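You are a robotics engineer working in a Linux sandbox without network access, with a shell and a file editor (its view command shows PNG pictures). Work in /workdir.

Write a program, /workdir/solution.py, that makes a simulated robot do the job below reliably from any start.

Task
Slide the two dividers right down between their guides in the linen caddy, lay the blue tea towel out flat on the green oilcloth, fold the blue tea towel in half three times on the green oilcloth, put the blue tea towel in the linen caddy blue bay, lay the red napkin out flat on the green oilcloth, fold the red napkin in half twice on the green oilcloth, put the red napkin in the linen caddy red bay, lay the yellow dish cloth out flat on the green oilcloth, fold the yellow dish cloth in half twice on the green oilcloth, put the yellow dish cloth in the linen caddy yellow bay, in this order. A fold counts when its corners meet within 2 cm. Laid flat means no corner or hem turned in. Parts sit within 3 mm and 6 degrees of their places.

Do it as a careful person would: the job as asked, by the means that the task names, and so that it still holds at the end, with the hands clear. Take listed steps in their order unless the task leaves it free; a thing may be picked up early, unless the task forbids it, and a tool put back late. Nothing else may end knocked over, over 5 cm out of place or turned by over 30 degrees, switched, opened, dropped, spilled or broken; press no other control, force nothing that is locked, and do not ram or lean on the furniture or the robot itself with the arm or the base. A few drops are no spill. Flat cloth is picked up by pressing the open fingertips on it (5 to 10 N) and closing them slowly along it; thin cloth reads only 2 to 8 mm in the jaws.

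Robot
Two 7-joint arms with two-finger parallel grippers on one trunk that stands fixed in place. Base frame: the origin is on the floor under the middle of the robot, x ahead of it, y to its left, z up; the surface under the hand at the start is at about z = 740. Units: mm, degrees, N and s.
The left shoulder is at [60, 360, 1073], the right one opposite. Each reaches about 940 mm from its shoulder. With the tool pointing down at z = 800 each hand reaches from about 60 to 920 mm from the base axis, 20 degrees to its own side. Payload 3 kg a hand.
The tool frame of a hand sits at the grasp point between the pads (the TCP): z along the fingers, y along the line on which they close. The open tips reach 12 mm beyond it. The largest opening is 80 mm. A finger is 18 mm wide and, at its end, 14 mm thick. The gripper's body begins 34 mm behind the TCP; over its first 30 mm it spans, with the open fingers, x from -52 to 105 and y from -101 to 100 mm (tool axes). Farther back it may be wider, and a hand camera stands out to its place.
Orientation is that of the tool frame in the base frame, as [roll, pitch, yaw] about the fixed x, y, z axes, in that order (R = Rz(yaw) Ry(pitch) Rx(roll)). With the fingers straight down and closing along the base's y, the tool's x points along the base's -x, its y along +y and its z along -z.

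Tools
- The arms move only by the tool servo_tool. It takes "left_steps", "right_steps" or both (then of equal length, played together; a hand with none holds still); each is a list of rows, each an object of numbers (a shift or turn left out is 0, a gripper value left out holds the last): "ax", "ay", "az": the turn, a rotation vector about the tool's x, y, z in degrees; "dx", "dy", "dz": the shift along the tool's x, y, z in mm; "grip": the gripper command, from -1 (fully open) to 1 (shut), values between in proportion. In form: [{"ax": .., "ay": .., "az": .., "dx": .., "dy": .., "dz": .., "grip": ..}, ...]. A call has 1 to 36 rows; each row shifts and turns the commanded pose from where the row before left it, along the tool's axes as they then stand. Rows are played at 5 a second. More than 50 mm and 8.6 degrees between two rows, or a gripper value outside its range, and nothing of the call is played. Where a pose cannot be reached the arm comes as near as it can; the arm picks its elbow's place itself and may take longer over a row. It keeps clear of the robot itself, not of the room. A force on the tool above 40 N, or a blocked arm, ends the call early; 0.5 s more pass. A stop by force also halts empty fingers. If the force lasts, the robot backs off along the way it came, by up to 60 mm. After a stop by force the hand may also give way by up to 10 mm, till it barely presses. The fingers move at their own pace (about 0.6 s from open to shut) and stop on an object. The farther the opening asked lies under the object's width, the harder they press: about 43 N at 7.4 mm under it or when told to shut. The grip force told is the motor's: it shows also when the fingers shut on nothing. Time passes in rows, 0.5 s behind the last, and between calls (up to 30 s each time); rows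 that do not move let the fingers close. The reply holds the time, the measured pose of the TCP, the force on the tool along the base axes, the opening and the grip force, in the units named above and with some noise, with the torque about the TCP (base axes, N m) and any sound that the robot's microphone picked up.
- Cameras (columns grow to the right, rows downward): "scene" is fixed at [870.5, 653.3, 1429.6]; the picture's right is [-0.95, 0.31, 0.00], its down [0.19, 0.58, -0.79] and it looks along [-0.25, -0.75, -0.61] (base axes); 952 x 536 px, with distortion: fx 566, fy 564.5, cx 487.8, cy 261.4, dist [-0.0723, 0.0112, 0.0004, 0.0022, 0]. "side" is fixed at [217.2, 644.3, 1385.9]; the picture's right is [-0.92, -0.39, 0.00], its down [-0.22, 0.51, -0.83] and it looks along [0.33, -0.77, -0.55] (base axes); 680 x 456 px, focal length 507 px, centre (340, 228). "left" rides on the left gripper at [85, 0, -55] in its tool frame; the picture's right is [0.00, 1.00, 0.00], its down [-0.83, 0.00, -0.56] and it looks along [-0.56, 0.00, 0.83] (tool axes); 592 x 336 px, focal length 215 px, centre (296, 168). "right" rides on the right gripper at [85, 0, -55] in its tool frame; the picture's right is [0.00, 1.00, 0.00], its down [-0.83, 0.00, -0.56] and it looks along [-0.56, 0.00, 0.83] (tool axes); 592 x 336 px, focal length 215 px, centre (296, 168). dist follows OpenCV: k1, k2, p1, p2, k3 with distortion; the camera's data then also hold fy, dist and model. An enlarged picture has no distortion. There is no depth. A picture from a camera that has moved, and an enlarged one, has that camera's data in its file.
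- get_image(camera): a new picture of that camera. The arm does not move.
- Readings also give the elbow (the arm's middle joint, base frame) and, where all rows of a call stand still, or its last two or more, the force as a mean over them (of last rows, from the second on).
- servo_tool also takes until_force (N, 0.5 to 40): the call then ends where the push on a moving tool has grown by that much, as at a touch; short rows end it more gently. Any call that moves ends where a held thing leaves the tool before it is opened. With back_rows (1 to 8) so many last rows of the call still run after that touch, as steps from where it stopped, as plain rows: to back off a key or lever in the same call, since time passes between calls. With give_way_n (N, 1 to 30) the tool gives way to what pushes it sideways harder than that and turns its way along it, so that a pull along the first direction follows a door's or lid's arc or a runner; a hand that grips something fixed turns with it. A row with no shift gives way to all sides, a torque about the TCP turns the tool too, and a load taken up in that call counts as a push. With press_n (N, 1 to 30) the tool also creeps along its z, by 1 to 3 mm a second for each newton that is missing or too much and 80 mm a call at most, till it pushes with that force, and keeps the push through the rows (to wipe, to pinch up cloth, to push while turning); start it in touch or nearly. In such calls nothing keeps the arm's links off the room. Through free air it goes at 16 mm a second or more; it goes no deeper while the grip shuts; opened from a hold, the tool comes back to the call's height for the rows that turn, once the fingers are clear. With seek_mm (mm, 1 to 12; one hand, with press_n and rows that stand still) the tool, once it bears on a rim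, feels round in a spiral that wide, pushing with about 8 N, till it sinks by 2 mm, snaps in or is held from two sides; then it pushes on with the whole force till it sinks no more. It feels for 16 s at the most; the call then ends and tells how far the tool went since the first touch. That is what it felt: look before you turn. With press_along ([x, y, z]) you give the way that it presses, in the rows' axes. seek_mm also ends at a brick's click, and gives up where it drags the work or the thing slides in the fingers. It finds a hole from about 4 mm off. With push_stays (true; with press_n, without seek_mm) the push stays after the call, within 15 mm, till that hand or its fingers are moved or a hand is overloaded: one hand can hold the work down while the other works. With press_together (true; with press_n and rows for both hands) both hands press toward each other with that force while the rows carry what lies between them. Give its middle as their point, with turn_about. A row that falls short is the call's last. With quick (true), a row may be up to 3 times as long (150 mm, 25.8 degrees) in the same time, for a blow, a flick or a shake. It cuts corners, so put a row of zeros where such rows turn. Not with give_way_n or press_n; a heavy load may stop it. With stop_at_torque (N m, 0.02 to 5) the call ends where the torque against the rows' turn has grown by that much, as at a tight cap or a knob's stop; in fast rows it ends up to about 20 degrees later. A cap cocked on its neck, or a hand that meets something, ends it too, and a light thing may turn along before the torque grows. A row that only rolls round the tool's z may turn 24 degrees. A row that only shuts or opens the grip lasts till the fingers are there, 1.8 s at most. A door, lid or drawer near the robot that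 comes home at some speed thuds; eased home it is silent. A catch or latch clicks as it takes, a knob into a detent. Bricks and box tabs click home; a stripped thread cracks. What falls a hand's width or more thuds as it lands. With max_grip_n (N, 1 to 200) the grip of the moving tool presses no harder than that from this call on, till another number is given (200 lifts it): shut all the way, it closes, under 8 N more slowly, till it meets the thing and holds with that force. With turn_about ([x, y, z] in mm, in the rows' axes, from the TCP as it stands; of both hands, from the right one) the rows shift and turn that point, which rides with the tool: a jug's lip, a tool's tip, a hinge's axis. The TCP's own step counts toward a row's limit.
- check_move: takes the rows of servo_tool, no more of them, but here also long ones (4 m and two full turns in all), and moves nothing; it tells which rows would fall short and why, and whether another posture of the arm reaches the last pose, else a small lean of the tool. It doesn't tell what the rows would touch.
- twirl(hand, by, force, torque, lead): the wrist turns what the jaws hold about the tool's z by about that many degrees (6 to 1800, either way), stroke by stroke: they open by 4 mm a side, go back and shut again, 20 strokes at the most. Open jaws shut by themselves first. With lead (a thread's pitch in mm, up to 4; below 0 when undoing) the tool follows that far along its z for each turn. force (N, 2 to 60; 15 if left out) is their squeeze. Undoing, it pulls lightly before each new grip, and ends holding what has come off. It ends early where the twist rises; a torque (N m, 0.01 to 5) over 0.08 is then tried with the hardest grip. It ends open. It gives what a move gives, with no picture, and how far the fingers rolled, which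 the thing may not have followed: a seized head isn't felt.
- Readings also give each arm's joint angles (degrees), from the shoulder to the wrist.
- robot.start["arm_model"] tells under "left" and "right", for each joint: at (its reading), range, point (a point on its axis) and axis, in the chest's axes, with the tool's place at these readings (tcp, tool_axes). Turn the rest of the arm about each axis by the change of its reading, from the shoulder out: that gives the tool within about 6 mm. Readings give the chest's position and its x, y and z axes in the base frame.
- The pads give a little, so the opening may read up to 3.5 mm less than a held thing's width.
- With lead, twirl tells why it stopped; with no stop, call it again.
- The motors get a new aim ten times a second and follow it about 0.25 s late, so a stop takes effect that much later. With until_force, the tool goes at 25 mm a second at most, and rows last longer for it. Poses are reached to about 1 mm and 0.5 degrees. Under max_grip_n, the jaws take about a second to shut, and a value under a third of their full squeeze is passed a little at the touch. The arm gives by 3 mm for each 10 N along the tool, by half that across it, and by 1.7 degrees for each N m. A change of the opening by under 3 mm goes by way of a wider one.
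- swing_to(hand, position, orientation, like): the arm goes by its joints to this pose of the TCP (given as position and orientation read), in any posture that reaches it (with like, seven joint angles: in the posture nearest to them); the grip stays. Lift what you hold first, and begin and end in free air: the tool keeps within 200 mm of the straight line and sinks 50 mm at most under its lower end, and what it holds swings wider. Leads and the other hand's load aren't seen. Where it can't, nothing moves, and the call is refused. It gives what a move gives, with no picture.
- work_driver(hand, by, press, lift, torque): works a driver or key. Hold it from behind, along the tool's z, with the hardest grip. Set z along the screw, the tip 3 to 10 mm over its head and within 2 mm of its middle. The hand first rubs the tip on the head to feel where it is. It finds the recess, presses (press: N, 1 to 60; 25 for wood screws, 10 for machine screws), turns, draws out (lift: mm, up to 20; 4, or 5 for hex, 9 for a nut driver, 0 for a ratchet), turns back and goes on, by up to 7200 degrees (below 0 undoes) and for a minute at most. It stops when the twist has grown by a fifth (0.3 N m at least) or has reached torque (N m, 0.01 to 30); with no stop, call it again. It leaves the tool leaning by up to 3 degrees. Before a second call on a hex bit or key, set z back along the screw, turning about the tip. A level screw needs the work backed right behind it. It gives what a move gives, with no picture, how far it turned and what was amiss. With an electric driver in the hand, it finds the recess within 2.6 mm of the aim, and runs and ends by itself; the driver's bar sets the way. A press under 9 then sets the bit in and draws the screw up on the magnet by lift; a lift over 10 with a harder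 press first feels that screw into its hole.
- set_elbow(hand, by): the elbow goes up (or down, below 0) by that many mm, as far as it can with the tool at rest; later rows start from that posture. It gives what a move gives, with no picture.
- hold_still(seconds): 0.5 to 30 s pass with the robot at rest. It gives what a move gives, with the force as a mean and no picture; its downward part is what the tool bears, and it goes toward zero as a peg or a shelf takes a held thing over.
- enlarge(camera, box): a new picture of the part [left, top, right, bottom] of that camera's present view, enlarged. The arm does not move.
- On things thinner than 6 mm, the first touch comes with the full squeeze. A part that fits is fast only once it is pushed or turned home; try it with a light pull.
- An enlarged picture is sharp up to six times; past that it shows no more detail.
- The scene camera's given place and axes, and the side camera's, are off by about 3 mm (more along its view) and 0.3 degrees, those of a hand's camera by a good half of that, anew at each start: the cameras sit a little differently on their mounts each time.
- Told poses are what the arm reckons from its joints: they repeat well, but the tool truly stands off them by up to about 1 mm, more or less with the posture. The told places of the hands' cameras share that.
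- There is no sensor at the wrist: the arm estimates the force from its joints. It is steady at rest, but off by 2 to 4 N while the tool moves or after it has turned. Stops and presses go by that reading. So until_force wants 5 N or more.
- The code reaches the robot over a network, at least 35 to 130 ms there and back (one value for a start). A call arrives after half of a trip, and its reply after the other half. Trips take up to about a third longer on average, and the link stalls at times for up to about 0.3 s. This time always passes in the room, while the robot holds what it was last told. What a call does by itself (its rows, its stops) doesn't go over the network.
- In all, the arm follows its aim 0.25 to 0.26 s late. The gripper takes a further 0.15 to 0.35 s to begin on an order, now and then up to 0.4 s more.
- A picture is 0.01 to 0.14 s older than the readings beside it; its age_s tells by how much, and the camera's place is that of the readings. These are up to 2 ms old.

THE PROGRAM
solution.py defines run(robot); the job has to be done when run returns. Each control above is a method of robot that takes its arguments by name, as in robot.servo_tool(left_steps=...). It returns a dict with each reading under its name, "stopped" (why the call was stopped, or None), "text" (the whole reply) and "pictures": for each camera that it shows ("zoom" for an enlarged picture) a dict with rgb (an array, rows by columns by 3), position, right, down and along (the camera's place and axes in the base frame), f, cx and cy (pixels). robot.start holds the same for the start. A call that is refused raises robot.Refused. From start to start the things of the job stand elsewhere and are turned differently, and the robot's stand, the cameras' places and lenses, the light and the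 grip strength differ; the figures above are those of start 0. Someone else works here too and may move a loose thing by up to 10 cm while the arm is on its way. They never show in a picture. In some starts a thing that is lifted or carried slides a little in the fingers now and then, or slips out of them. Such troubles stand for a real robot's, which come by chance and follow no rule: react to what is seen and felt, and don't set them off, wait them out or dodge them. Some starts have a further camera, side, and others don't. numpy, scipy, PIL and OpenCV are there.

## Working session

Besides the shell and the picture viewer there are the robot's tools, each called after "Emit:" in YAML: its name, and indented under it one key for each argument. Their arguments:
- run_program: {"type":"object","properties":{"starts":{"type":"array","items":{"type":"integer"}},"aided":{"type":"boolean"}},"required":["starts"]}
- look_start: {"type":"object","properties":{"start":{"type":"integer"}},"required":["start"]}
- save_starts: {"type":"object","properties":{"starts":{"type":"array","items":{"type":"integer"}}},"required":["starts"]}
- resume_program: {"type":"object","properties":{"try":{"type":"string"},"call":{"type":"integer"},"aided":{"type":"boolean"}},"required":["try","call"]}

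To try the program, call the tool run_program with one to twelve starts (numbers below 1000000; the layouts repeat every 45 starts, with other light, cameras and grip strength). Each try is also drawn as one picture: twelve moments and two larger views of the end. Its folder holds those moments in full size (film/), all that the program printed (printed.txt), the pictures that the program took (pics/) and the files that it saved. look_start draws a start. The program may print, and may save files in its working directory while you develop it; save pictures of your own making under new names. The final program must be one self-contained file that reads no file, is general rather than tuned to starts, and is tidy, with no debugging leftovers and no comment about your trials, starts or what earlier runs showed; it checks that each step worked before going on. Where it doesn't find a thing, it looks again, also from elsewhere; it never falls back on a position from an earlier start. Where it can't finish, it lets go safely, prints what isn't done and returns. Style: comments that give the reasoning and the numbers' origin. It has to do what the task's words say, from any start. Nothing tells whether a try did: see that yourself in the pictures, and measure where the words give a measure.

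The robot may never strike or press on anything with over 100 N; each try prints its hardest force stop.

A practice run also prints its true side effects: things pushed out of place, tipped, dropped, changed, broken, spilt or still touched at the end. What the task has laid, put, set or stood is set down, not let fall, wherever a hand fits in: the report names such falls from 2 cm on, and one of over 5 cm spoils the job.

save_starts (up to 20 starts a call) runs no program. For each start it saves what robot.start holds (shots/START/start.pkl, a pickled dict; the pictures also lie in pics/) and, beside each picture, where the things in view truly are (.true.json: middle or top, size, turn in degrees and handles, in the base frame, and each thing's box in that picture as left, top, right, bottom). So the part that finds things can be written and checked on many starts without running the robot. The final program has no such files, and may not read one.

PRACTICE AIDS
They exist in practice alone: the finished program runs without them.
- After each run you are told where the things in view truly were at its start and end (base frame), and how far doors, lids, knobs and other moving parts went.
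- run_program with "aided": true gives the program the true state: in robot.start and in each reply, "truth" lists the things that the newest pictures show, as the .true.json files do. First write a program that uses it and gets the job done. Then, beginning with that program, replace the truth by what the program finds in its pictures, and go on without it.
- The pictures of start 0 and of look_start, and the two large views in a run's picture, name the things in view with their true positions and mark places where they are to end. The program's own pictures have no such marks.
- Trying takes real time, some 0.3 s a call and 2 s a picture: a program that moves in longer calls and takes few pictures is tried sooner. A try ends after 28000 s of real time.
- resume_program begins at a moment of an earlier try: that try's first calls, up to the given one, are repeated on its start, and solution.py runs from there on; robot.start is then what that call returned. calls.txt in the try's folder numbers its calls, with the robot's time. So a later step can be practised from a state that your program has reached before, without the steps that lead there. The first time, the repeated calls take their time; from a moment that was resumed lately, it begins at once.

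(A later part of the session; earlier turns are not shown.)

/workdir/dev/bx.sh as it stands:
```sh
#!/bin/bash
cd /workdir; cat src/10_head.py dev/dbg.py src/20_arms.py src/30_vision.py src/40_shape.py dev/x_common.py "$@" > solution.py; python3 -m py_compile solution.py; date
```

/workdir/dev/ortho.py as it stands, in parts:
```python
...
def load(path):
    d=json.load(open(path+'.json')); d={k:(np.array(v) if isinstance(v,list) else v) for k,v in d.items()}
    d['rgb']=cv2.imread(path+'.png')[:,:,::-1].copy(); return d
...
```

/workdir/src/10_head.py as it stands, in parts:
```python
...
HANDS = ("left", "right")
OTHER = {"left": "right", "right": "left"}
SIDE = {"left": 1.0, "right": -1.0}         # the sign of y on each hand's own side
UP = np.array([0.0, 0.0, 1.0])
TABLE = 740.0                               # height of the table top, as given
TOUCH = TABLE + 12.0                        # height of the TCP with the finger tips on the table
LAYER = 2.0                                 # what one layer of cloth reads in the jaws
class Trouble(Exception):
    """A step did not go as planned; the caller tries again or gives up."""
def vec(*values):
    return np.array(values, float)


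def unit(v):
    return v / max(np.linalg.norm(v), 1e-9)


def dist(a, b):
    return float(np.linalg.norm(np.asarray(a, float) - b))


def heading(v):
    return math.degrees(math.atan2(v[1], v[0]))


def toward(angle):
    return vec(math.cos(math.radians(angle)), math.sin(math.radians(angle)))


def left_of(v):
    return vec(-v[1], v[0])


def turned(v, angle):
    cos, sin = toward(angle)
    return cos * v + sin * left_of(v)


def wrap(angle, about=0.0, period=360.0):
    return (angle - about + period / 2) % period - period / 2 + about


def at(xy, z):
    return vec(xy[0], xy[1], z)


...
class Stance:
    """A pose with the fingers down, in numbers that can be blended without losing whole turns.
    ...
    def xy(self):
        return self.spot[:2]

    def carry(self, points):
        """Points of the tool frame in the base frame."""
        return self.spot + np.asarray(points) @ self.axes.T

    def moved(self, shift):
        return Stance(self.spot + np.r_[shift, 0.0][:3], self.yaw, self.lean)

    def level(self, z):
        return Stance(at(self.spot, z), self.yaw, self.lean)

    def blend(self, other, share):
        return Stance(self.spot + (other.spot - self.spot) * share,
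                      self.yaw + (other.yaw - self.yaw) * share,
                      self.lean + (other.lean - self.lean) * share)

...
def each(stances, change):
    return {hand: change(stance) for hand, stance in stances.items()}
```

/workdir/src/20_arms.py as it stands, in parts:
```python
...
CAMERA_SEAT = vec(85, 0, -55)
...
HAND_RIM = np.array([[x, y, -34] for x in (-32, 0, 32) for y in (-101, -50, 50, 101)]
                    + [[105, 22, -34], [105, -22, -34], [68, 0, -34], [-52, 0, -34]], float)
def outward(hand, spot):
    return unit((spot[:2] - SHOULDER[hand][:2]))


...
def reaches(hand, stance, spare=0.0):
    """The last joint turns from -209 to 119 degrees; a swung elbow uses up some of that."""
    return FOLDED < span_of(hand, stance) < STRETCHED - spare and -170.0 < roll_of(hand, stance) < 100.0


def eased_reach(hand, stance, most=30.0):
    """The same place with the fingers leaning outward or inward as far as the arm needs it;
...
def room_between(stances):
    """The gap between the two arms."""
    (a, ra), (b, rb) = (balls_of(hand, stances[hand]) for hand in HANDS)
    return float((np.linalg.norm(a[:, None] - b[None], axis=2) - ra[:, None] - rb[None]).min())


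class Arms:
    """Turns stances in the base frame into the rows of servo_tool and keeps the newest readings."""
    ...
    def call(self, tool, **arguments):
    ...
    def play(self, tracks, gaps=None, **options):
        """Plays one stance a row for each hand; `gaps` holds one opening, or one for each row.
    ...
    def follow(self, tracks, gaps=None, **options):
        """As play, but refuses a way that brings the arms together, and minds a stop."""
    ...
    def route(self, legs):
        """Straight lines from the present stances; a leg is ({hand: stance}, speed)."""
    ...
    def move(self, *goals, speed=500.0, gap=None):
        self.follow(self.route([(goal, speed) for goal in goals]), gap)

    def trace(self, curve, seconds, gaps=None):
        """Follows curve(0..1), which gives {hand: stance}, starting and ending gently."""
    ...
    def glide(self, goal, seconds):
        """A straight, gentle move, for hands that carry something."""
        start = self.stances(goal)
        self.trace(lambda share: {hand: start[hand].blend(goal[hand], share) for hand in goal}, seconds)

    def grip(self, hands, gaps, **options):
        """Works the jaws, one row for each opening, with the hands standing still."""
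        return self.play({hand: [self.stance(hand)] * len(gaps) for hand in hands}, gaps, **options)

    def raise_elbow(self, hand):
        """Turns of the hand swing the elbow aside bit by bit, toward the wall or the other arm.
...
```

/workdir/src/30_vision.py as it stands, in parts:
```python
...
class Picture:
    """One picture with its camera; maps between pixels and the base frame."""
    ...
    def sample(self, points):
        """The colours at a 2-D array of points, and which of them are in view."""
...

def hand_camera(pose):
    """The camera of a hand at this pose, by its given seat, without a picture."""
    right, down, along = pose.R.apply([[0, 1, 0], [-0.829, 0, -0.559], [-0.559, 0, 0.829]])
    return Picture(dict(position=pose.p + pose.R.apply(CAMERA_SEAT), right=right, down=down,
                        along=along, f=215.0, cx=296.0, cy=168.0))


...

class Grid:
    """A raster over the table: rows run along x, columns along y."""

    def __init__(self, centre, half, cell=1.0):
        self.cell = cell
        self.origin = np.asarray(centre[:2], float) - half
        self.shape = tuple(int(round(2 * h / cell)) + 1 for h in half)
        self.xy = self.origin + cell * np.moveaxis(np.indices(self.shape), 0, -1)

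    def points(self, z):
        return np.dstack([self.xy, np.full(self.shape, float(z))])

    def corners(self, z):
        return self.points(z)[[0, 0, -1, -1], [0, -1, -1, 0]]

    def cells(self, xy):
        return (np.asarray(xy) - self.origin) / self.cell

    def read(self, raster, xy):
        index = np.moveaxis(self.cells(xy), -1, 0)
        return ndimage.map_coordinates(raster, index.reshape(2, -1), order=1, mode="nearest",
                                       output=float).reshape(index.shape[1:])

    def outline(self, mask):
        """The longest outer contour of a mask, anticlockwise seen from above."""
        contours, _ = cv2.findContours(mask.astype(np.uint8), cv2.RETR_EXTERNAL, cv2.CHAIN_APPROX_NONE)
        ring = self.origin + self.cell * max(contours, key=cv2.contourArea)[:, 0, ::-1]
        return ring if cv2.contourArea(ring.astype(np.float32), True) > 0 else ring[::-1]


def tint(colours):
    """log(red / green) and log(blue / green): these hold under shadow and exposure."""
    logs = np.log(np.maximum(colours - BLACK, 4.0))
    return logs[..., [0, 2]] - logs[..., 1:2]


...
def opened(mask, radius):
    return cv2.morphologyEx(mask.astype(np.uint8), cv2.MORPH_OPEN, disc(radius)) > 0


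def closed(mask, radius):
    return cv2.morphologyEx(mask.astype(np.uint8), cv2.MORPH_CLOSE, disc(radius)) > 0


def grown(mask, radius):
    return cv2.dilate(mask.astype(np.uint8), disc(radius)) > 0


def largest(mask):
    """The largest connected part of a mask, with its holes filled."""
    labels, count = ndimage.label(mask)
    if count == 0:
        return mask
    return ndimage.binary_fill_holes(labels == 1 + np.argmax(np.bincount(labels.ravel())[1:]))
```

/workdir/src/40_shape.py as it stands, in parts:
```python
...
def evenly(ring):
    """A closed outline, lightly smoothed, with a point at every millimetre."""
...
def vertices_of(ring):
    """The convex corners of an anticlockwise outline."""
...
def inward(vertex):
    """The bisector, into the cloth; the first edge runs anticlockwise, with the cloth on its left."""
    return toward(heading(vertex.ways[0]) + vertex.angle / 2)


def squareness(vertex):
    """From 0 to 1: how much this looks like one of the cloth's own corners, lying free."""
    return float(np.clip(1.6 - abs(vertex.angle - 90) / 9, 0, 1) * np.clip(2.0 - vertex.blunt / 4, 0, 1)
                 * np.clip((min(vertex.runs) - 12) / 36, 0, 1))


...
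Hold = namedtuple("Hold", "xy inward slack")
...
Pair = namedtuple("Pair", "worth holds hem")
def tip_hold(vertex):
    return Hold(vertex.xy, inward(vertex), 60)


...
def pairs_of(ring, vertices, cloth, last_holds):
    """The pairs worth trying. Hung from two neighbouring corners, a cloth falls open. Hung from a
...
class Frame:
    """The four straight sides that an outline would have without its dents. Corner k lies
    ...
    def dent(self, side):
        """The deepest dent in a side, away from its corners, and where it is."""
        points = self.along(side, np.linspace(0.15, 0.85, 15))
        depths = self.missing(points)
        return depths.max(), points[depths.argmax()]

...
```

```bash
cd /workdir; python3 - <<'E'
s=open('src/30_vision.py').read()
a=s.index('def hand_camera'); b=s.index('class Grid')
s=s[:a]+'''def hand_camera(stance):
    """The camera of a hand that stands so, by its given seat, without a picture."""
    right, down, along = np.array([[0, 1, 0], [-0.829, 0, -0.559], [-0.559, 0, 0.829]]) @ stance.axes.T
    return Picture(dict(position=stance.carry(CAMERA_SEAT), right=right, down=down, along=along,
                        f=215.0, cx=296.0, cy=168.0))


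def viewpoint(xy, height, yaw=0.0, pitch=23.0):
    """The stance that puts a hand's camera so high over a place. At a pitch of 23 degrees the
    picture's part that is free of the fingers reaches equally far ahead and behind."""
    stance = Stance(at(xy, TABLE + height), yaw, -pitch * toward(yaw))
    return stance.moved(-stance.axes @ CAMERA_SEAT)


'''+s[b:]
open('src/30_vision.py','w').write(s.rstrip('\n')+'\n\n\n')
E
cat > src/50_bench.py <<'E'
# ---------------------------------------------------------------------------------------------
# The table: where the oilcloth and the cloths are, and where the hands may go
# ---------------------------------------------------------------------------------------------

# Sizes as the cloths measure in a picture when they lie flat.
Cloth = namedtuple("Cloth", "name colour length width folds")
CLOTHS = (Cloth("blue tea towel", "blue", 418.0, 298.0, 3),
          Cloth("red napkin", "red", 298.0, 298.0, 2),
          Cloth("yellow dish cloth", "yellow", 258.0, 258.0, 2))


def green(tints):
    """Only the oilcloth has less red and less blue than green, in any light."""
    return (tints[..., 0] < -0.08) & (tints[..., 1] < -0.05)


def dyed(tints, on_green):
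    """Which cloth each cell shows, by its tint against the oilcloth's. Wood reads about
    (0.42, 0), so on the bare table red and yellow have to stand out further."""
    red, blue = np.moveaxis(tints, -1, 0)
    return {"blue": (blue > 0.18) & (red < 0.36),
            "red": (red > np.where(on_green, 0.45, 0.7)) & (blue > -0.05),
            "yellow": (red > 0.2) & (red < 0.62) & (blue < np.where(on_green, 0.05, -0.15))}


class Sight:
    """One cloth as it lies: its outline, and how far each place is from the other things."""

    def __init__(self, grid, mask, blocked):
        self.grid, self.mask = grid, mask
        self.area = float(mask.sum()) * grid.cell ** 2
        self.ring = evenly(grid.outline(mask))
        self.vertices = vertices_of(self.ring)
        self.clearance = ndimage.distance_transform_edt(~blocked) * grid.cell

    def room(self, points):
        return self.grid.read(self.clearance, np.atleast_2d(points)).min()


class Bench:
    CRUISE = TOUCH + 100.0                  # the hand's underside clears everything on the table
    HIGH_EDGE = TABLE + 58.0                # the dividers stand 52 mm over the table

    def __init__(self, robot):
        self.arms = Arms(robot)
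        self.middle = self.half = None      # of the oilcloth
        self.caddy_edge = None              # the y at which the caddy begins
        self.stand = None                   # the middle of the dividers' stand
        self.white = {}                     # the oilcloth's tint in each hand's camera

    def zoom(self, hand, points):
        """An enlarged picture, from a hand's camera, of the part that holds these points."""
        pixels = hand_camera(self.arms.stance(hand)).pixels(points)
        box = np.r_[np.clip(pixels.min(0), 0, (560, 316)), np.clip(pixels.max(0), (32, 20), (592, 336))]
        reply = self.arms.call("enlarge", camera=hand, box=[int(edge) for edge in box])
        return Picture(reply["pictures"]["zoom"])

    def find_oilcloth(self):
        """Looks from high over the middle of the arms' reach, then again from over what it found."""
        guesses = [vec(520, 0), vec(520, -180), vec(660, 0), vec(400, 0), vec(520, 180)]
        for _ in range(8):
            guess = guesses.pop(0)
            self.arms.move({hand: eased_reach(hand, viewpoint(guess + (0, SIDE[hand] * 190), 490))
                            for hand in HANDS}, gap=80)
            grid = Grid(guess, (330, 460), 1.5)
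            tints, mask = {}, np.zeros(grid.shape, bool)
            for hand in HANDS:
                colours, seen = self.zoom(hand, grid.corners(TABLE)).sample(grid.points(TABLE))
                tints[hand] = tint(cv2.GaussianBlur(colours, (0, 0), 1.0))
                tints[hand][~seen] = 0.0
                mask |= green(tints[hand])
            mask = opened(mask, 3)
            if mask.sum() * grid.cell ** 2 > 4e4:
                low, high = np.percentile(grid.xy[mask & largest(mask)], (0.5, 99.5), axis=0)
                middle, half = (low + high) / 2, (high - low) / 2 + 1.5
                if abs(middle[0] - guess[0]) < 25 and abs(middle[1] - guess[1]) < 120:
                    self.middle, self.half = middle, half
                    self.white = {hand: np.median(t[mask & green(t)], axis=0) for hand, t in tints.items()}
                    return
                guesses.insert(0, middle)
            if not guesses:
                break
        raise Trouble("the oilcloth was not found")

    def lookout(self, hand):
        """Where a hand waits, with all of the oilcloth in its camera's view."""
        return eased_reach(hand, viewpoint(self.middle + (0, SIDE[hand] * 190), 450))

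    def aside(self, hand):
        """Where a hand leaves the whole oilcloth to the other; the right one has a wall beside it."""
        return viewpoint(self.middle + (-30, 380 if hand == "left" else -320), 480)

    def withdraw(self):
        """Both hands rise, open and go to their lookouts; if they hinder each other, they part first."""
        for attempt in range(4):
            now = self.arms.stances()
            apart = unit(now["left"].xy - now["right"].xy) * 25.0 * attempt
            legs = [{hand: eased_reach(hand, stance.moved(SIDE[hand] * apart).level(max(stance.spot[2], self.CRUISE)))
                     for hand, stance in now.items()}]
            goal = {hand: self.lookout(hand) for hand in HANDS}
            if attempt:
                legs += [{hand: goal[hand]} for hand in (HANDS if attempt % 2 else HANDS[::-1])]
            if all(dist(now[hand].spot, goal[hand].spot) < 5 and self.arms.gap(hand) > 75 for hand in HANDS):
                break
            try:
                tracks = self.arms.route([(leg, 550.0) for leg in legs + [goal]])
                low = [any(track[row].spot[2] < self.CRUISE - 1 for track in tracks.values())
                       for row in range(len(tracks["left"]))]
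                self.arms.follow(tracks, np.where(low, max(map(self.arms.gap, HANDS)), 80).clip(0, 80))
                break
            except Trouble as trouble:
                say('WITHDRAW', trouble)                                                    #DBG
                if attempt == 3:
                    raise trouble
        for hand in HANDS:
            self.arms.raise_elbow(hand)

    def see(self, cloth, hands=HANDS, centre=None, height=TABLE + 2.0):
        """The cloth as these hands' cameras see it from where they are, or None. What stands up
        from the table is seen displaced, each camera its own way; only what all see is kept."""
        grid = Grid(self.middle if centre is None else centre, (250, 290))
        offset = grid.xy - self.middle
        on_green = (np.abs(offset) < self.half - 3).all(-1)
        # The table ends 15 mm before the oilcloth; the stand's corners lie 67 mm from its middle.
        barred = (grid.xy[..., 1] < self.caddy_edge) | (offset[..., 0] < -self.half[0] - 22)
        near_stand = np.linalg.norm(grid.xy - self.stand, axis=-1) < 67
        mine, others = ~barred, np.zeros(grid.shape, bool)
        plans = []                                                                          #DBG
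        for hand in hands:
            colours, seen = self.zoom(hand, grid.corners(TABLE)).sample(grid.points(height))
            plans.append(colours.clip(0, 255).astype(np.uint8))                             #DBG
            masks = dyed(tint(cv2.GaussianBlur(colours, (0, 0), 0.8)) - self.white[hand], on_green & ~near_stand)
            mine &= closed(opened(masks.pop(cloth.colour) & seen & ~barred, 1), 2)
            for mask in masks.values():
                others |= opened(mask & seen, 3)
        mine = largest(mine)
        if mine.sum() < 0.06 * cloth.length * cloth.width:
            return None
        sight = Sight(grid, mine, barred | near_stand | (others & ~grown(mine, 6)))
        dbg_sight(self, cloth, sight, plans)                                                #DBG
        return sight

    def look(self, cloth):
        self.withdraw()
        return self.see(cloth)

    def fits(self, hand, stance):
        """In reach, with the hand's body clear of the table and of the caddy."""
        rim = stance.carry(HAND_RIM)
        over_caddy = rim[:, 1] < self.caddy_edge + 8
        return reaches(hand, stance) and (rim[:, 2] > np.where(over_caddy, self.HIGH_EDGE, TABLE + 18)).all()


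E
cat > src/60_spread.py <<'E'
# ---------------------------------------------------------------------------------------------
# Laying a cloth out flat
# ---------------------------------------------------------------------------------------------

# stance: with the open tips just over the cloth; inward: the way to the finger that stands still.
Grasp = namedtuple("Grasp", "stance inward cost")
JAWS = 44.0                                 # the opening for a pinch
BITE = 38.0                                 # how much of an edge it takes up, as a loop in the jaws


def skimming(stance, gap, clearance):
    """The stance at the height where its lowest finger tip clears the table by so much."""
    tips = stance.carry([[x, y, 12] for x in (-7, 7) for y in (-gap / 2 - 11, gap / 2 + 11)])
    return stance.moved(UP * (TABLE + clearance - tips[:, 2].min()))


class Spreader:
    def __init__(self, bench):
        self.bench, self.arms = bench, bench.arms
        self.chance = np.random.default_rng(0)      # varies the choice when one keeps failing
        self.last_holds = []

    # ----- pinching

    def grasps(self, hand, hold, sight):
        """The ways in which a hand can pinch a hold, the easiest first."""
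        centre = hold.xy + hold.inward * (BITE - JAWS / 2)
        easy = heading(outward(hand, centre)) - SIDE[hand] * 35
        found = []
        for off in (0, 20, -20, 40, -40, 60, -60):
            way = turned(hold.inward, off)
            if abs(off) > hold.slack or sight.room(centre + np.outer((-29, 0, 29), way)) < 13:
                continue
            for yaw in (wrap(heading(way) + 90, easy), wrap(heading(way) - 90, easy)):
                for pitch in (0, 10, -10, 20, -20):
                    stance = skimming(Stance(at(centre, TOUCH), yaw, pitch * toward(yaw)), JAWS, LAYER)
                    if self.bench.fits(hand, stance) and self.bench.fits(hand, stance.moved(way * JAWS / 2)):
                        found.append(Grasp(stance, way, abs(off) / 25 + abs(yaw - easy) / 90 + abs(pitch) / 12))
                        break
        return sorted(found, key=lambda grasp: grasp.cost)

    def close_on(self, grasps, jaws, press):
        """Presses and closes slowly. The hand shifts so that the inner finger stands still and
        holds the cloth; otherwise two hands would pull it out of each other's jaws."""
        self.arms.grip(grasps, [jaws] * 2, press_n=press)
        now = self.arms.stances(grasps)
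        gaps = [jaws - step for step in (3.5, 7, 10.5, 14, 18, 22, 27, 33)] + [0, 0]
        stopped = self.arms.play({hand: [now[hand].moved(grasp.inward * (jaws - gap) / 2) for gap in gaps]
                                  for hand, grasp in grasps.items()}, gaps, press_n=press)
        say('pinch', [f"{h[0]} z{now[h].spot[2] - 752:.1f}>{self.arms.stance(h).spot[2] - 752:.1f} g{self.arms.gap(h)}" for h in grasps])   #DBG
        if stopped:
            raise Trouble(stopped)

    def holding(self, hand):
        return 0.9 < self.arms.gap(hand) < 25

    def pinch(self, grasps):
        """Takes hold, and returns the stances. Shut on nothing, the jaws read 0; where they read
        6 mm or more, the cloth stands edgewise between them and will not bear a pull."""
        stances = {hand: grasp.stance for hand, grasp in grasps.items()}
        over = {hand: eased_reach(hand, stance.level(self.bench.CRUISE)) for hand, stance in stances.items()}
        self.arms.follow(self.arms.route([(over, 550), (each(stances, lambda s: s.moved(UP * 30)), 350),
                                          (each(stances, lambda s: s.moved(UP * 6)), 120)]), JAWS)
        self.close_on(grasps, JAWS, 7)
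        first = [self.arms.gap(h) for h in grasps]                                          #DBG
        jammed = [hand for hand in grasps if self.arms.gap(hand) > 6]
        if jammed:
            self.arms.follow({hand: [self.arms.stance(hand).moved(UP * 4)] * 4 for hand in jammed})
            jammed = [hand for hand in jammed if self.arms.gap(hand) > 6]
        second = [self.arms.gap(h) for h in grasps]                                         #DBG
        again = {hand: grasp for hand, grasp in grasps.items() if hand in jammed or not self.holding(hand)}
        if again:
            deeper = {hand: grasp.stance.moved(grasp.inward * 5) for hand, grasp in again.items()}
            self.arms.grip(again, [JAWS + 10])
            self.arms.move(each(self.arms.stances(again), lambda s: s.moved(UP * 25)),
                           each(deeper, lambda s: s.moved(UP * 25)), each(deeper, lambda s: s.moved(UP * 6)), speed=150)
            self.close_on(again, JAWS + 10, 9)
        rec('pinch', first=first, second=second, last=[self.arms.gap(h) for h in grasps])  #DBG
        if not all(map(self.holding, grasps)):
            raise Trouble("the pinch missed")
        return self.arms.stances(grasps)

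    def let_go(self):
        """Ends a move that went wrong: what is still held is lowered onto the oilcloth first."""
        for hand in HANDS:
            stance = self.arms.stance(hand)
            if self.holding(hand) and stance.spot[2] > TOUCH + 30:
                try:
                    if self.holding(OTHER[hand]):
                        self.arms.grip([OTHER[hand]], [JAWS])
                    self.arms.move({OTHER[hand]: self.bench.aside(OTHER[hand])}, speed=300)
                    goal = self.bench.middle + (0, SIDE[hand] * 40)
                    over = eased_reach(hand, Stance(at(goal, max(stance.spot[2], TOUCH + 200)), -SIDE[hand] * 30))
                    self.arms.move({hand: over}, {hand: eased_reach(hand, Stance(at(goal, TOUCH + 35), over.yaw))}, speed=250)
                except Trouble as trouble:
                    say('LETGO', trouble)                                                   #DBG
                    continue
        self.arms.grip(HANDS, [JAWS])
        self.last_holds = []

    # ----- with one hand

    def drape(self, cloth, sight, hands=HANDS, noise=0.2):
        """Lifts the cloth by one tip and trails it across the oilcloth: that draws it out, with a
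        corner at the trailing end, and gives two hands room to work."""
        choices = []
        for vertex, hand in itertools.product(sight.vertices, hands):
            # Off the oilcloth, only the side of a heap that faces it is known to be free.
            beyond = max(0.0, vertex.xy[1] - max(sight.ring[:, 1].mean() + 30, self.bench.middle[1] + self.bench.half[1]))
            for grasp in self.grasps(hand, tip_hold(vertex), sight)[:1]:
                worth = 2 * squareness(vertex) - vertex.angle / 90 - 0.3 * grasp.cost - beyond / 5
                choices.append((worth + self.chance.normal(0, noise), hand, grasp))
        if not choices or max(choice[0] for choice in choices) < -4:
            depth = ndimage.distance_transform_edt(sight.mask)
            inside = sight.grid.xy[np.unravel_index(depth.argmax(), depth.shape)]
            choices = [(-grasp.cost, hand, grasp) for hand in hands for angle in (0, 90)
                       for grasp in self.grasps(hand, Hold(inside - 16 * toward(angle), toward(angle), 40), sight)[:1]]
        if not choices:
            raise Trouble(f"the {cloth.name} is out of reach")
        _, hand, grasp = max(choices, key=lambda choice: choice[0])
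        dbg_draw({hand: grasp}, 'drape')                                                    #DBG
        self.arms.move({OTHER[hand]: self.bench.aside(OTHER[hand])}, speed=550)
        held = self.pinch({hand: grasp})[hand]
        drop = 0.9 * math.hypot(cloth.length, cloth.width)
        yaw = -SIDE[hand] * 30 + self.chance.uniform(-40, 40)
        start = Stance(at(self.bench.middle + (40, SIDE[hand] * 165), TABLE + drop), yaw)
        end = Stance(at(self.bench.middle + (-50, -SIDE[hand] * 180), TOUCH + 12), yaw)
        for goal, seconds in ((held.level(TABLE + 0.9 * drop), 1.4), (start, 1.4), (end, 2.4)):
            self.arms.glide({hand: eased_reach(hand, goal, 20)}, seconds)
        self.arms.grip([hand], [JAWS])
        self.last_holds = []

    # ----- with two hands

    def abreast(self, yaws, x, z, width):
        """Both hands side by side over the oilcloth, their cameras outward. Next to the caddy
        the right hand leans, which lifts its camera over the rim."""
        stances = {}
        for hand in HANDS:
            # Right of the oilcloth is the caddy; on its left the other cloths may reach onto it.
            y = self.bench.middle[1] - 8 + SIDE[hand] * width / 2
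            lean = -12.0 * np.clip((self.bench.caddy_edge + 135 - y) / 15, 0, 1)
            stances[hand] = eased_reach(hand, Stance(vec(x, y, z), yaws[hand], (0, lean)))
        return stances

    @staticmethod
    def wheeled(start, goal, share):
        """Between two places of both hands, turning about their middle so that they keep apart."""
        stances = {hand: start[hand].blend(goal[hand], share) for hand in HANDS}
        old, new = (ends["left"].xy - ends["right"].xy for ends in (start, goal))
        line = toward(heading(old) + wrap(heading(new) - heading(old)) * share)
        line *= np.interp(share, (0, 1), (np.linalg.norm(old), np.linalg.norm(new)))
        middle = (stances["left"].xy + stances["right"].xy) / 2
        return {hand: eased_reach(hand, stance.moved(middle + SIDE[hand] * line / 2 - stance.xy))
                for hand, stance in stances.items()}

    @staticmethod
    def hanging_yaws(stances):
        """The yaws that keep both holds untwisted once the hands are abreast, as far as the hands'
        bodies allow, and how many degrees are left over."""
        twist = wrap(90 - heading(stances["left"].xy - stances["right"].xy))
        wanted = {hand: SIDE[hand] * (stance.yaw + twist) for hand, stance in stances.items()}
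        least = 45 if dist(stances["left"].xy, stances["right"].xy) > 240 else 70
        yaws = {hand: float(np.clip(yaw, -180 + least, -least)) for hand, yaw in wanted.items()}
        return ({hand: SIDE[hand] * yaws[hand] for hand in HANDS},
                sum(abs(yaws[hand] - wanted[hand]) for hand in HANDS))

    def workable(self, grasps):
        """Whether the arms stay apart on the way to these grasps, in them and on the way up."""
        down = {hand: grasp.stance for hand, grasp in grasps.items()}
        shut = {hand: grasp.stance.moved(grasp.inward * JAWS / 2) for hand, grasp in grasps.items()}
        if min(room_between(down), room_between(shut)) < 24:
            return False
        aloft = self.abreast(self.hanging_yaws(shut)[0], self.bench.middle[0], TOUCH + 300,
                             dist(shut["left"].xy, shut["right"].xy))
        ways = [{hand: self.bench.lookout(hand).blend(down[hand].level(self.bench.CRUISE), share) for hand in HANDS}
                for share in (0.5, 0.75)] + [self.wheeled(shut, aloft, share) for share in (0.33, 0.66, 1)]
        return min(map(room_between, ways)) > 14

    def choose(self, pairs, sight, noise):
        """The best pair that the hands can take, with their grasps, or None."""
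        best, best_worth = None, 0.0
        ranked = sorted(((pair.worth + self.chance.normal(0, noise), pair) for pair in pairs), key=lambda p: -p[0])
        for worth, pair in ranked[:14]:
            if worth < best_worth:
                break
            choices = []
            for left, right in (pair.holds, pair.holds[::-1]):
                twist = abs(wrap(90 - heading(left.xy - right.xy)))
                if twist < 115:
                    for both in itertools.product(self.grasps("left", left, sight)[:5], self.grasps("right", right, sight)[:5]):
                        grasps = dict(zip(HANDS, both))
                        wring = self.hanging_yaws(each(grasps, lambda grasp: grasp.stance))[1]
                        choices.append((worth - 0.02 * (both[0].cost + both[1].cost + twist / 60 + wring / 30), grasps))
            for worth, grasps in sorted(choices, key=lambda choice: -choice[0])[:12]:
                if worth > best_worth and self.workable(grasps):
                    best, best_worth = (pair, grasps), worth
        return best

    def spread(self, cloth, pair, grasps):
        """Lifts the cloth by two holds, pulls it taut and trails it onto the oilcloth, toward the robot."""
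        middle, half = self.bench.middle, self.bench.half
        held = self.pinch(grasps)
        yaws = self.hanging_yaws(held)[0]
        width = dist(held["left"].xy, held["right"].xy)

        def hanging_length():
            if pair.hem:
                return cloth.length + cloth.width - pair.hem - BITE / 2
            # The wider the holds are apart, the nearer they are to a diagonal, and the less hangs.
            return float(np.clip(cloth.length + cloth.width - width - 30, 0.72 * cloth.width, cloth.length + 20))

        up = {hand: eased_reach(hand, stance.moved(UP * 110)) for hand, stance in held.items()}
        self.arms.glide(up, 0.8)
        top = TOUCH + hanging_length() + 35
        aloft = self.abreast(yaws, middle[0] + 30, top, width - 4)
        self.arms.trace(lambda share: self.wheeled(up, aloft, share), 1.8)
        # The hands part till the cloth pulls back, and no farther than the oilcloth has room for.
        widest = min(pair.hem + 5 if pair.hem else math.hypot(cloth.length, cloth.width), 2 * half[1] - 60)
        if widest > width:
            taut = self.abreast(yaws, middle[0] + 30, top, widest)
            self.arms.play(self.arms.route([(taut, 40)]), until_force=6)
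        say('taut', [self.arms.gap(h) for h in HANDS], round(dist(*[s.xy for s in self.arms.stances().values()])))   #DBG
        if not all(map(self.holding, HANDS)):
            raise Trouble("the cloth slipped out")
        width = dist(*[stance.xy for stance in self.arms.stances().values()]) - 6
        length = hanging_length()
        # The hem meets the table at a shallow angle and is drawn on, or it would be tucked under.
        centre = np.clip(520, middle[0] - 20, middle[0] + 5)
        last = max(centre - length / 2 + BITE - 12, middle[0] - half[0] + 45)
        first = min(last + length + 55, middle[0] + half[0] + 10)
        top, low = TOUCH + length + 15, TOUCH + opt('low', 4, 6)
        self.arms.glide(self.abreast(yaws, first, top, width), 1.2)
        self.arms.trace(lambda share: self.abreast(yaws, first + (last - first) * share,
                                                   np.interp(share, (0, 0.22, 1), (top, top - 42, low)), width), opt('pace', 1.8, 2.8))
        self.release(vec(-1, 0), LAYER if pair.hem else 2 * LAYER, opt('release', 0, 1, 1, 2, 2) if pair.hem else 2)
        self.last_holds = [self.abreast(yaws, last, low, width)[hand].xy for hand in HANDS]

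    def release(self, onward, thickness, mode, hands=HANDS):
        """Opens and brushes on over the edge, which the pinch has left standing up."""
        now = self.arms.stances(hands)
        if mode == 0:                                                                       #DBG
            return self.arms.grip(hands, [JAWS])                                            #DBG
        gap = 28.0 if mode == 2 else 40.0
        if mode == 1:
            self.arms.grip(hands, [gap])
        steps = [(7, 14), (14, 28), (14, 28)] * (mode == 2) + [(gap / 2 + s, gap) for s in range(-10 if mode == 1 else 12, 50, 12)]
        self.arms.follow({hand: [skimming(eased_reach(hand, stance.moved(onward * shift), 12), opening, thickness + 2.0)
                                 for shift, opening in steps] for hand, stance in now.items()},
                         [opening for _, opening in steps])

    # ----- smoothing

    def brush(self, sight, strokes, thickness=LAYER):
        """Passes the shut tips along each stroke, 2 mm over the cloth: that lays down what stands
        up, where a touch would drag the cloth along."""
        for start, end in sorted(strokes, key=lambda stroke: -stroke[1][1]):
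            points = [p for p in np.linspace(start, end, int(dist(start, end) / 14) + 2)]
            while len(points) > 2 and sight.room(points[-1]) < 16:
                points.pop()
            for hand, yaw, lean in itertools.product(HANDS if end[1] > self.bench.middle[1] else HANDS[::-1], (0, 90), (0, -12)):
                track = [skimming(eased_reach(hand, Stance(at(p, TOUCH), -SIDE[hand] * yaw, (0, lean)), 20), 0, thickness + 2.0)
                         for p in points]
                if sight.room(points) >= 16 and all(self.bench.fits(hand, stance) for stance in track):
                    break
            else:
                continue
            over = {hand: eased_reach(hand, track[0].level(self.bench.CRUISE - 30)), OTHER[hand]: self.bench.aside(OTHER[hand])}
            legs = [(over, 550), ({hand: track[0].moved(UP * 12)}, 300), ({hand: track[0]}, 60)]
            legs += [({hand: stance}, 100) for stance in track[1:]] + [({hand: track[-1].moved(UP * 60)}, 300)]
            self.arms.follow(self.arms.route(legs), 0)

    @staticmethod
    def flaws(cloth, frame):
        """The strokes that would lay down what is missing from the outline, with how much that is."""
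        found = []
        for corner, missing in zip(frame.corners, frame.missing(frame.corners)):
            if missing > 7:
                way = unit(corner - frame.centre)
                found.append((missing, corner - way * (2 * missing + 32), corner + way * 8))
        wanted = (cloth.length, cloth.width) if frame.lengths[0] > frame.lengths[1] else (cloth.width, cloth.length)
        for side, normal in enumerate(frame.normals):
            depth, point = frame.dent(side)
            if depth > 8:
                found.append((depth, point - normal * (2 * depth + 28), point + normal * 10))
            # A side that is too short has a hem turned in, or standing, at one of its ends.
            short = wanted[side % 2] - frame.lengths[side]
            if short > 12:
                for end, way in zip(frame.along(side, (0, 1)), (-left_of(normal), left_of(normal))):
                    found.append((short, end - way * (short + 30) - normal * 16, end + way * (short + 5) - normal * 16))
        return found

    def lay_flat(self, cloth, rounds=30):
        """Returns the sight of the cloth once it lies flat on the oilcloth."""
        brushed, best_share, stuck = 0, 0.0, 0
        for _ in range(rounds):
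            try:
                sight = self.bench.look(cloth)
                off = sight is None or (np.abs(sight.ring - self.bench.middle) > self.bench.half).any(-1).mean() > 0.5
                if off:
                    self.fetch(cloth)
                    continue
                share = sight.area / (cloth.length * cloth.width)
                stuck = 0 if share > min(best_share + 0.05, 0.75) else stuck + 1
                best_share = max(share, best_share)
                pairs = pairs_of(sight.ring, sight.vertices, cloth, self.last_holds)
                if share > 0.75:
                    frame = Frame(sight.ring)
                    flaws = self.flaws(cloth, frame)
                    lengthwise = cloth.length == cloth.width or frame.lengths[0] > frame.lengths[1]
                    dbg_frame(frame, flaws)                                                 #DBG
                    if not flaws and lengthwise and frame.skew < 16:
                        dbg_draw({}, 'FLAT')                                                #DBG
                        return sight
                    if flaws and brushed < 1 and share > 0.84 and lengthwise:
                        brushed += 1
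                        dbg_draw({}, 'brush', flaws)                                        #DBG
                        self.brush(sight, [flaw[1:] for flaw in flaws if flaw[0] < 45])
                        continue
                    pairs = self.side_pairs(cloth, sight, frame) + [pair._replace(worth=pair.worth - 0.3) for pair in pairs]
                brushed = 0
                choice = self.choose(pairs, sight, 0.02 + 0.03 * stuck) if stuck < 4 and share > 0.28 or stuck == 1 else None
                if choice:
                    dbg_draw(choice[1], f"{'A' if choice[0].hem else 'D'}{choice[0].worth:.2f}")   #DBG
                    self.spread(cloth, *choice)
                else:
                    self.drape(cloth, sight, noise=0.2 + 0.2 * stuck)
                    best_share = 0.0
            except Trouble as trouble:
                say('TROUBLE', trouble); D.opt['trouble'] = str(trouble)[:60]               #DBG
                self.let_go()
        raise Trouble(f"the {cloth.name} could not be laid flat")

    @staticmethod
    def side_pairs(cloth, sight, frame):
        """For a cloth that lies nearly open: its sides, the soundest first. Trailing it by the far
        side also turns it over, which brings what is tucked under to the top."""
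        missing = frame.missing(frame.corners)
        pairs = []
        for side, normal in enumerate(frame.normals):
            hem = min(cloth.length, cloth.width, key=lambda size: abs(size - frame.lengths[side]))
            if hem != cloth.length:
                continue
            ends = missing[[side, (side + 1) % 4]]
            holds = []
            for corner, gone, way in zip(frame.along(side, (0, 1)), ends, (left_of(normal), -left_of(normal))):
                point = corner + way * (13 + 1.3 * max(0.0, gone - 8))
                while frame.missing([point])[0] > 1 and dist(point, corner) < 150:
                    point = point - normal * 2
                holds.append(Hold(point, -normal, 0))
            worth = 1.3 + 0.25 * normal[0] - 0.008 * (ends.sum() + frame.dent(side)[0])
            pairs.append(Pair(worth, holds, hem))
        return pairs

    def fetch(self, cloth):
        """Finds a cloth that lies beside the oilcloth, and drapes it over that."""
        middle, half = self.bench.middle, self.bench.half
        for hand, offset in (("left", (30, half[1] + 110)), ("left", (-70, half[1] + 180)), ("left", (180, half[1] + 150)),
                             ("right", (half[0], 0))):
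            self.arms.move({OTHER[hand]: self.bench.aside(OTHER[hand]), hand: eased_reach(hand, viewpoint(middle + offset, 450, 0, 18))}, gap=80)
            sight = self.bench.see(cloth, [hand], middle + offset + (30, -30), TABLE + 10)
            if sight:
                return self.drape(cloth, sight, [hand])
        raise Trouble(f"the {cloth.name} was not found")


E
cat > dev/dbg.py <<'E'
import os, re, time, json, pickle, traceback
np.set_printoptions(precision=1,suppress=True,linewidth=200)
class D:
    truth=None; t0=time.time(); k=0; t=0; n=0; log=None; opt={}; last=None; frame=None
    start=int((re.findall(r'start(\d+)',os.getcwd()) or [0])[-1]); rng=np.random.default_rng([start,int((re.findall(r'runs/(\d+)',os.getcwd()) or [0])[-1])])
def say(*a):
    if D.log is None: D.log=open('log.txt','w',buffering=1)
    print(f'[{D.n} t={D.t:.0f} r={time.time()-D.t0:.0f}]',*a,file=D.log)
def rec(kind,**k):
    with open('rec.jsonl','a') as f: f.write(json.dumps(dict(kind=kind,call=D.n,t=D.t,pic=D.k,**k),default=lambda x:np.asarray(x).tolist())+'\n')
def opt(key,*values):
    D.opt[key]=values[D.rng.integers(len(values))]; return D.opt[key]
def dbg_call(arms,tool,reply):
    D.n+=1; D.t=reply.get('time_s',D.t)
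    if 'truth' in reply: D.truth=reply['truth']
    s=reply.get('stopped')
    if s and 'as much as' not in s: say('STOP',tool,re.sub(r'stopped in |; the comm.*|\(the readings.*','',s)[:110],*[np.round(reply.get(h+k)).astype(int).tolist() for h in HANDS for k in ('_position','_joint angles')])
    if tool=='servo_tool':
        for k,v in reply.items():
            if 'short' in k or 'sound' in k or 'heard' in k: say('NOTE',k,str(v)[:160])
def thing(name):
    t=[t for t in D.truth or [] if t['name']==name]; return t[0] if t else None
def own(name):
    t=thing(name); return np.zeros((0,3)) if t is None else np.array(t['own_corners'])
def tell(name):
    t=thing(name)
    return '' if t is None else f"own {[[int(x) for x in c] for c in t['own_corners']]} open {t['lies_open']} top {t['top_z']}".replace(', ',',')
def snap(tag,rgb):
    D.k+=1; cv2.imwrite(f'v{D.k:03d}_{tag}.jpg',np.ascontiguousarray(rgb[:,:,::-1]),[cv2.IMWRITE_JPEG_QUALITY,90])
def dbg_sight(bench,cloth,sight,plans):
    D.last=(bench,cloth,sight,plans,thing(cloth.name)); D.frame=None; share=sight.area/cloth.length/cloth.width
    say('look',D.k+1,f'{share:.2f}',tell(cloth.name)); rec('look',name=cloth.colour,share=share,truth=thing(cloth.name),opt=D.opt); D.opt={}
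def dbg_frame(frame,flaws):
    D.frame=frame; rec('frame',lengths=frame.lengths,corners=frame.corners,missing=frame.missing(frame.corners),dents=[frame.dent(k)[0] for k in range(4)],skew=frame.skew,flaws=len(flaws))
def dbg_draw(grasps,text,strokes=()):
    bench,cloth,s,plans,truth=D.last; g=s.grid; im=plans[0].copy(); px=lambda q:tuple(int(x) for x in g.cells(q[:2])[::-1]); D.opt['act']=text
    cv2.polylines(im,[np.int32([px(q) for q in s.ring])],True,(255,255,0),1)
    if D.frame is not None: cv2.polylines(im,[np.int32([px(q) for q in D.frame.corners])],True,(255,255,255),1)
    else:
        for v in s.vertices: cv2.putText(im,f'{v.angle:.0f}',px(v.xy-inward(v)*16+vec(5,-10)),0,0.6,(255,255,255) if squareness(v)<0.5 else (0,255,0),1+(squareness(v)>0.5))
    for c in truth['own_corners'] if truth else []: cv2.circle(im,px(c),5,(0,255,255) if c[2]<747 else (255,128,0),-1)
    for h,p in grasps.items():
        p=getattr(p,'stance',p); d=left_of(toward(p.yaw)); cv2.line(im,px(p.xy-d*20),px(p.xy+d*20),(255,0,255) if h=='left' else (255,0,0),4)
    for f in strokes: cv2.arrowedLine(im,px(f[-2]),px(f[-1]),(0,255,0),2)
    cv2.putText(im,f'{s.area/cloth.length/cloth.width:.2f} {text}',(150,26),0,0.9,(255,255,255),2); snap('look',im)
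    pickle.dump(dict(plans=[cv2.imencode('.jpg',p,[1,95])[1] for p in plans],ring=s.ring,origin=g.origin,truth=truth,O=bench.middle,name=cloth.name),open(f'look{D.k:03d}.pkl','wb'))
E
python3 - <<'E'
import json,math
out=[]
for n in range(45):
    import glob
    T={}
    for f in glob.glob(f'/workdir/shots/{n}/pics/*.true.json'):
        for t in json.load(open(f))['things']: T.setdefault(t['name'],[]).append(t)
    try:
        O=T['green oilcloth'][0]; O=O.get('centre',O.get('top')); d=T['divider']; x=min(t['centre'][0]-93*abs(math.cos(math.radians(t['yaw']))) for t in d)-O[0]
        out.append((n,round(O[0]),round(O[1]),round(x)))
    except Exception as e: pass
print([o for o in out if o[3]>222])
E
```

```text
[(2, 571, -90, 230), (3, 571, -90, 271), (5, 521, -140, 233), (7, 521, -140, 225), (12, 521, -140, 256), (15, 571, -90, 229), (16, 521, -140, 248), (18, 521, -90, 239), (20, 571, -90, 233), (23, 521, -140, 257), (27, 521, -140, 241), (29, 521, -40, 235), (30, 571, -90, 246), (37, 471, -90, 240), (41, 571, -90, 236), (42, 521, -140, 252), (44, 571, -90, 230)]
```

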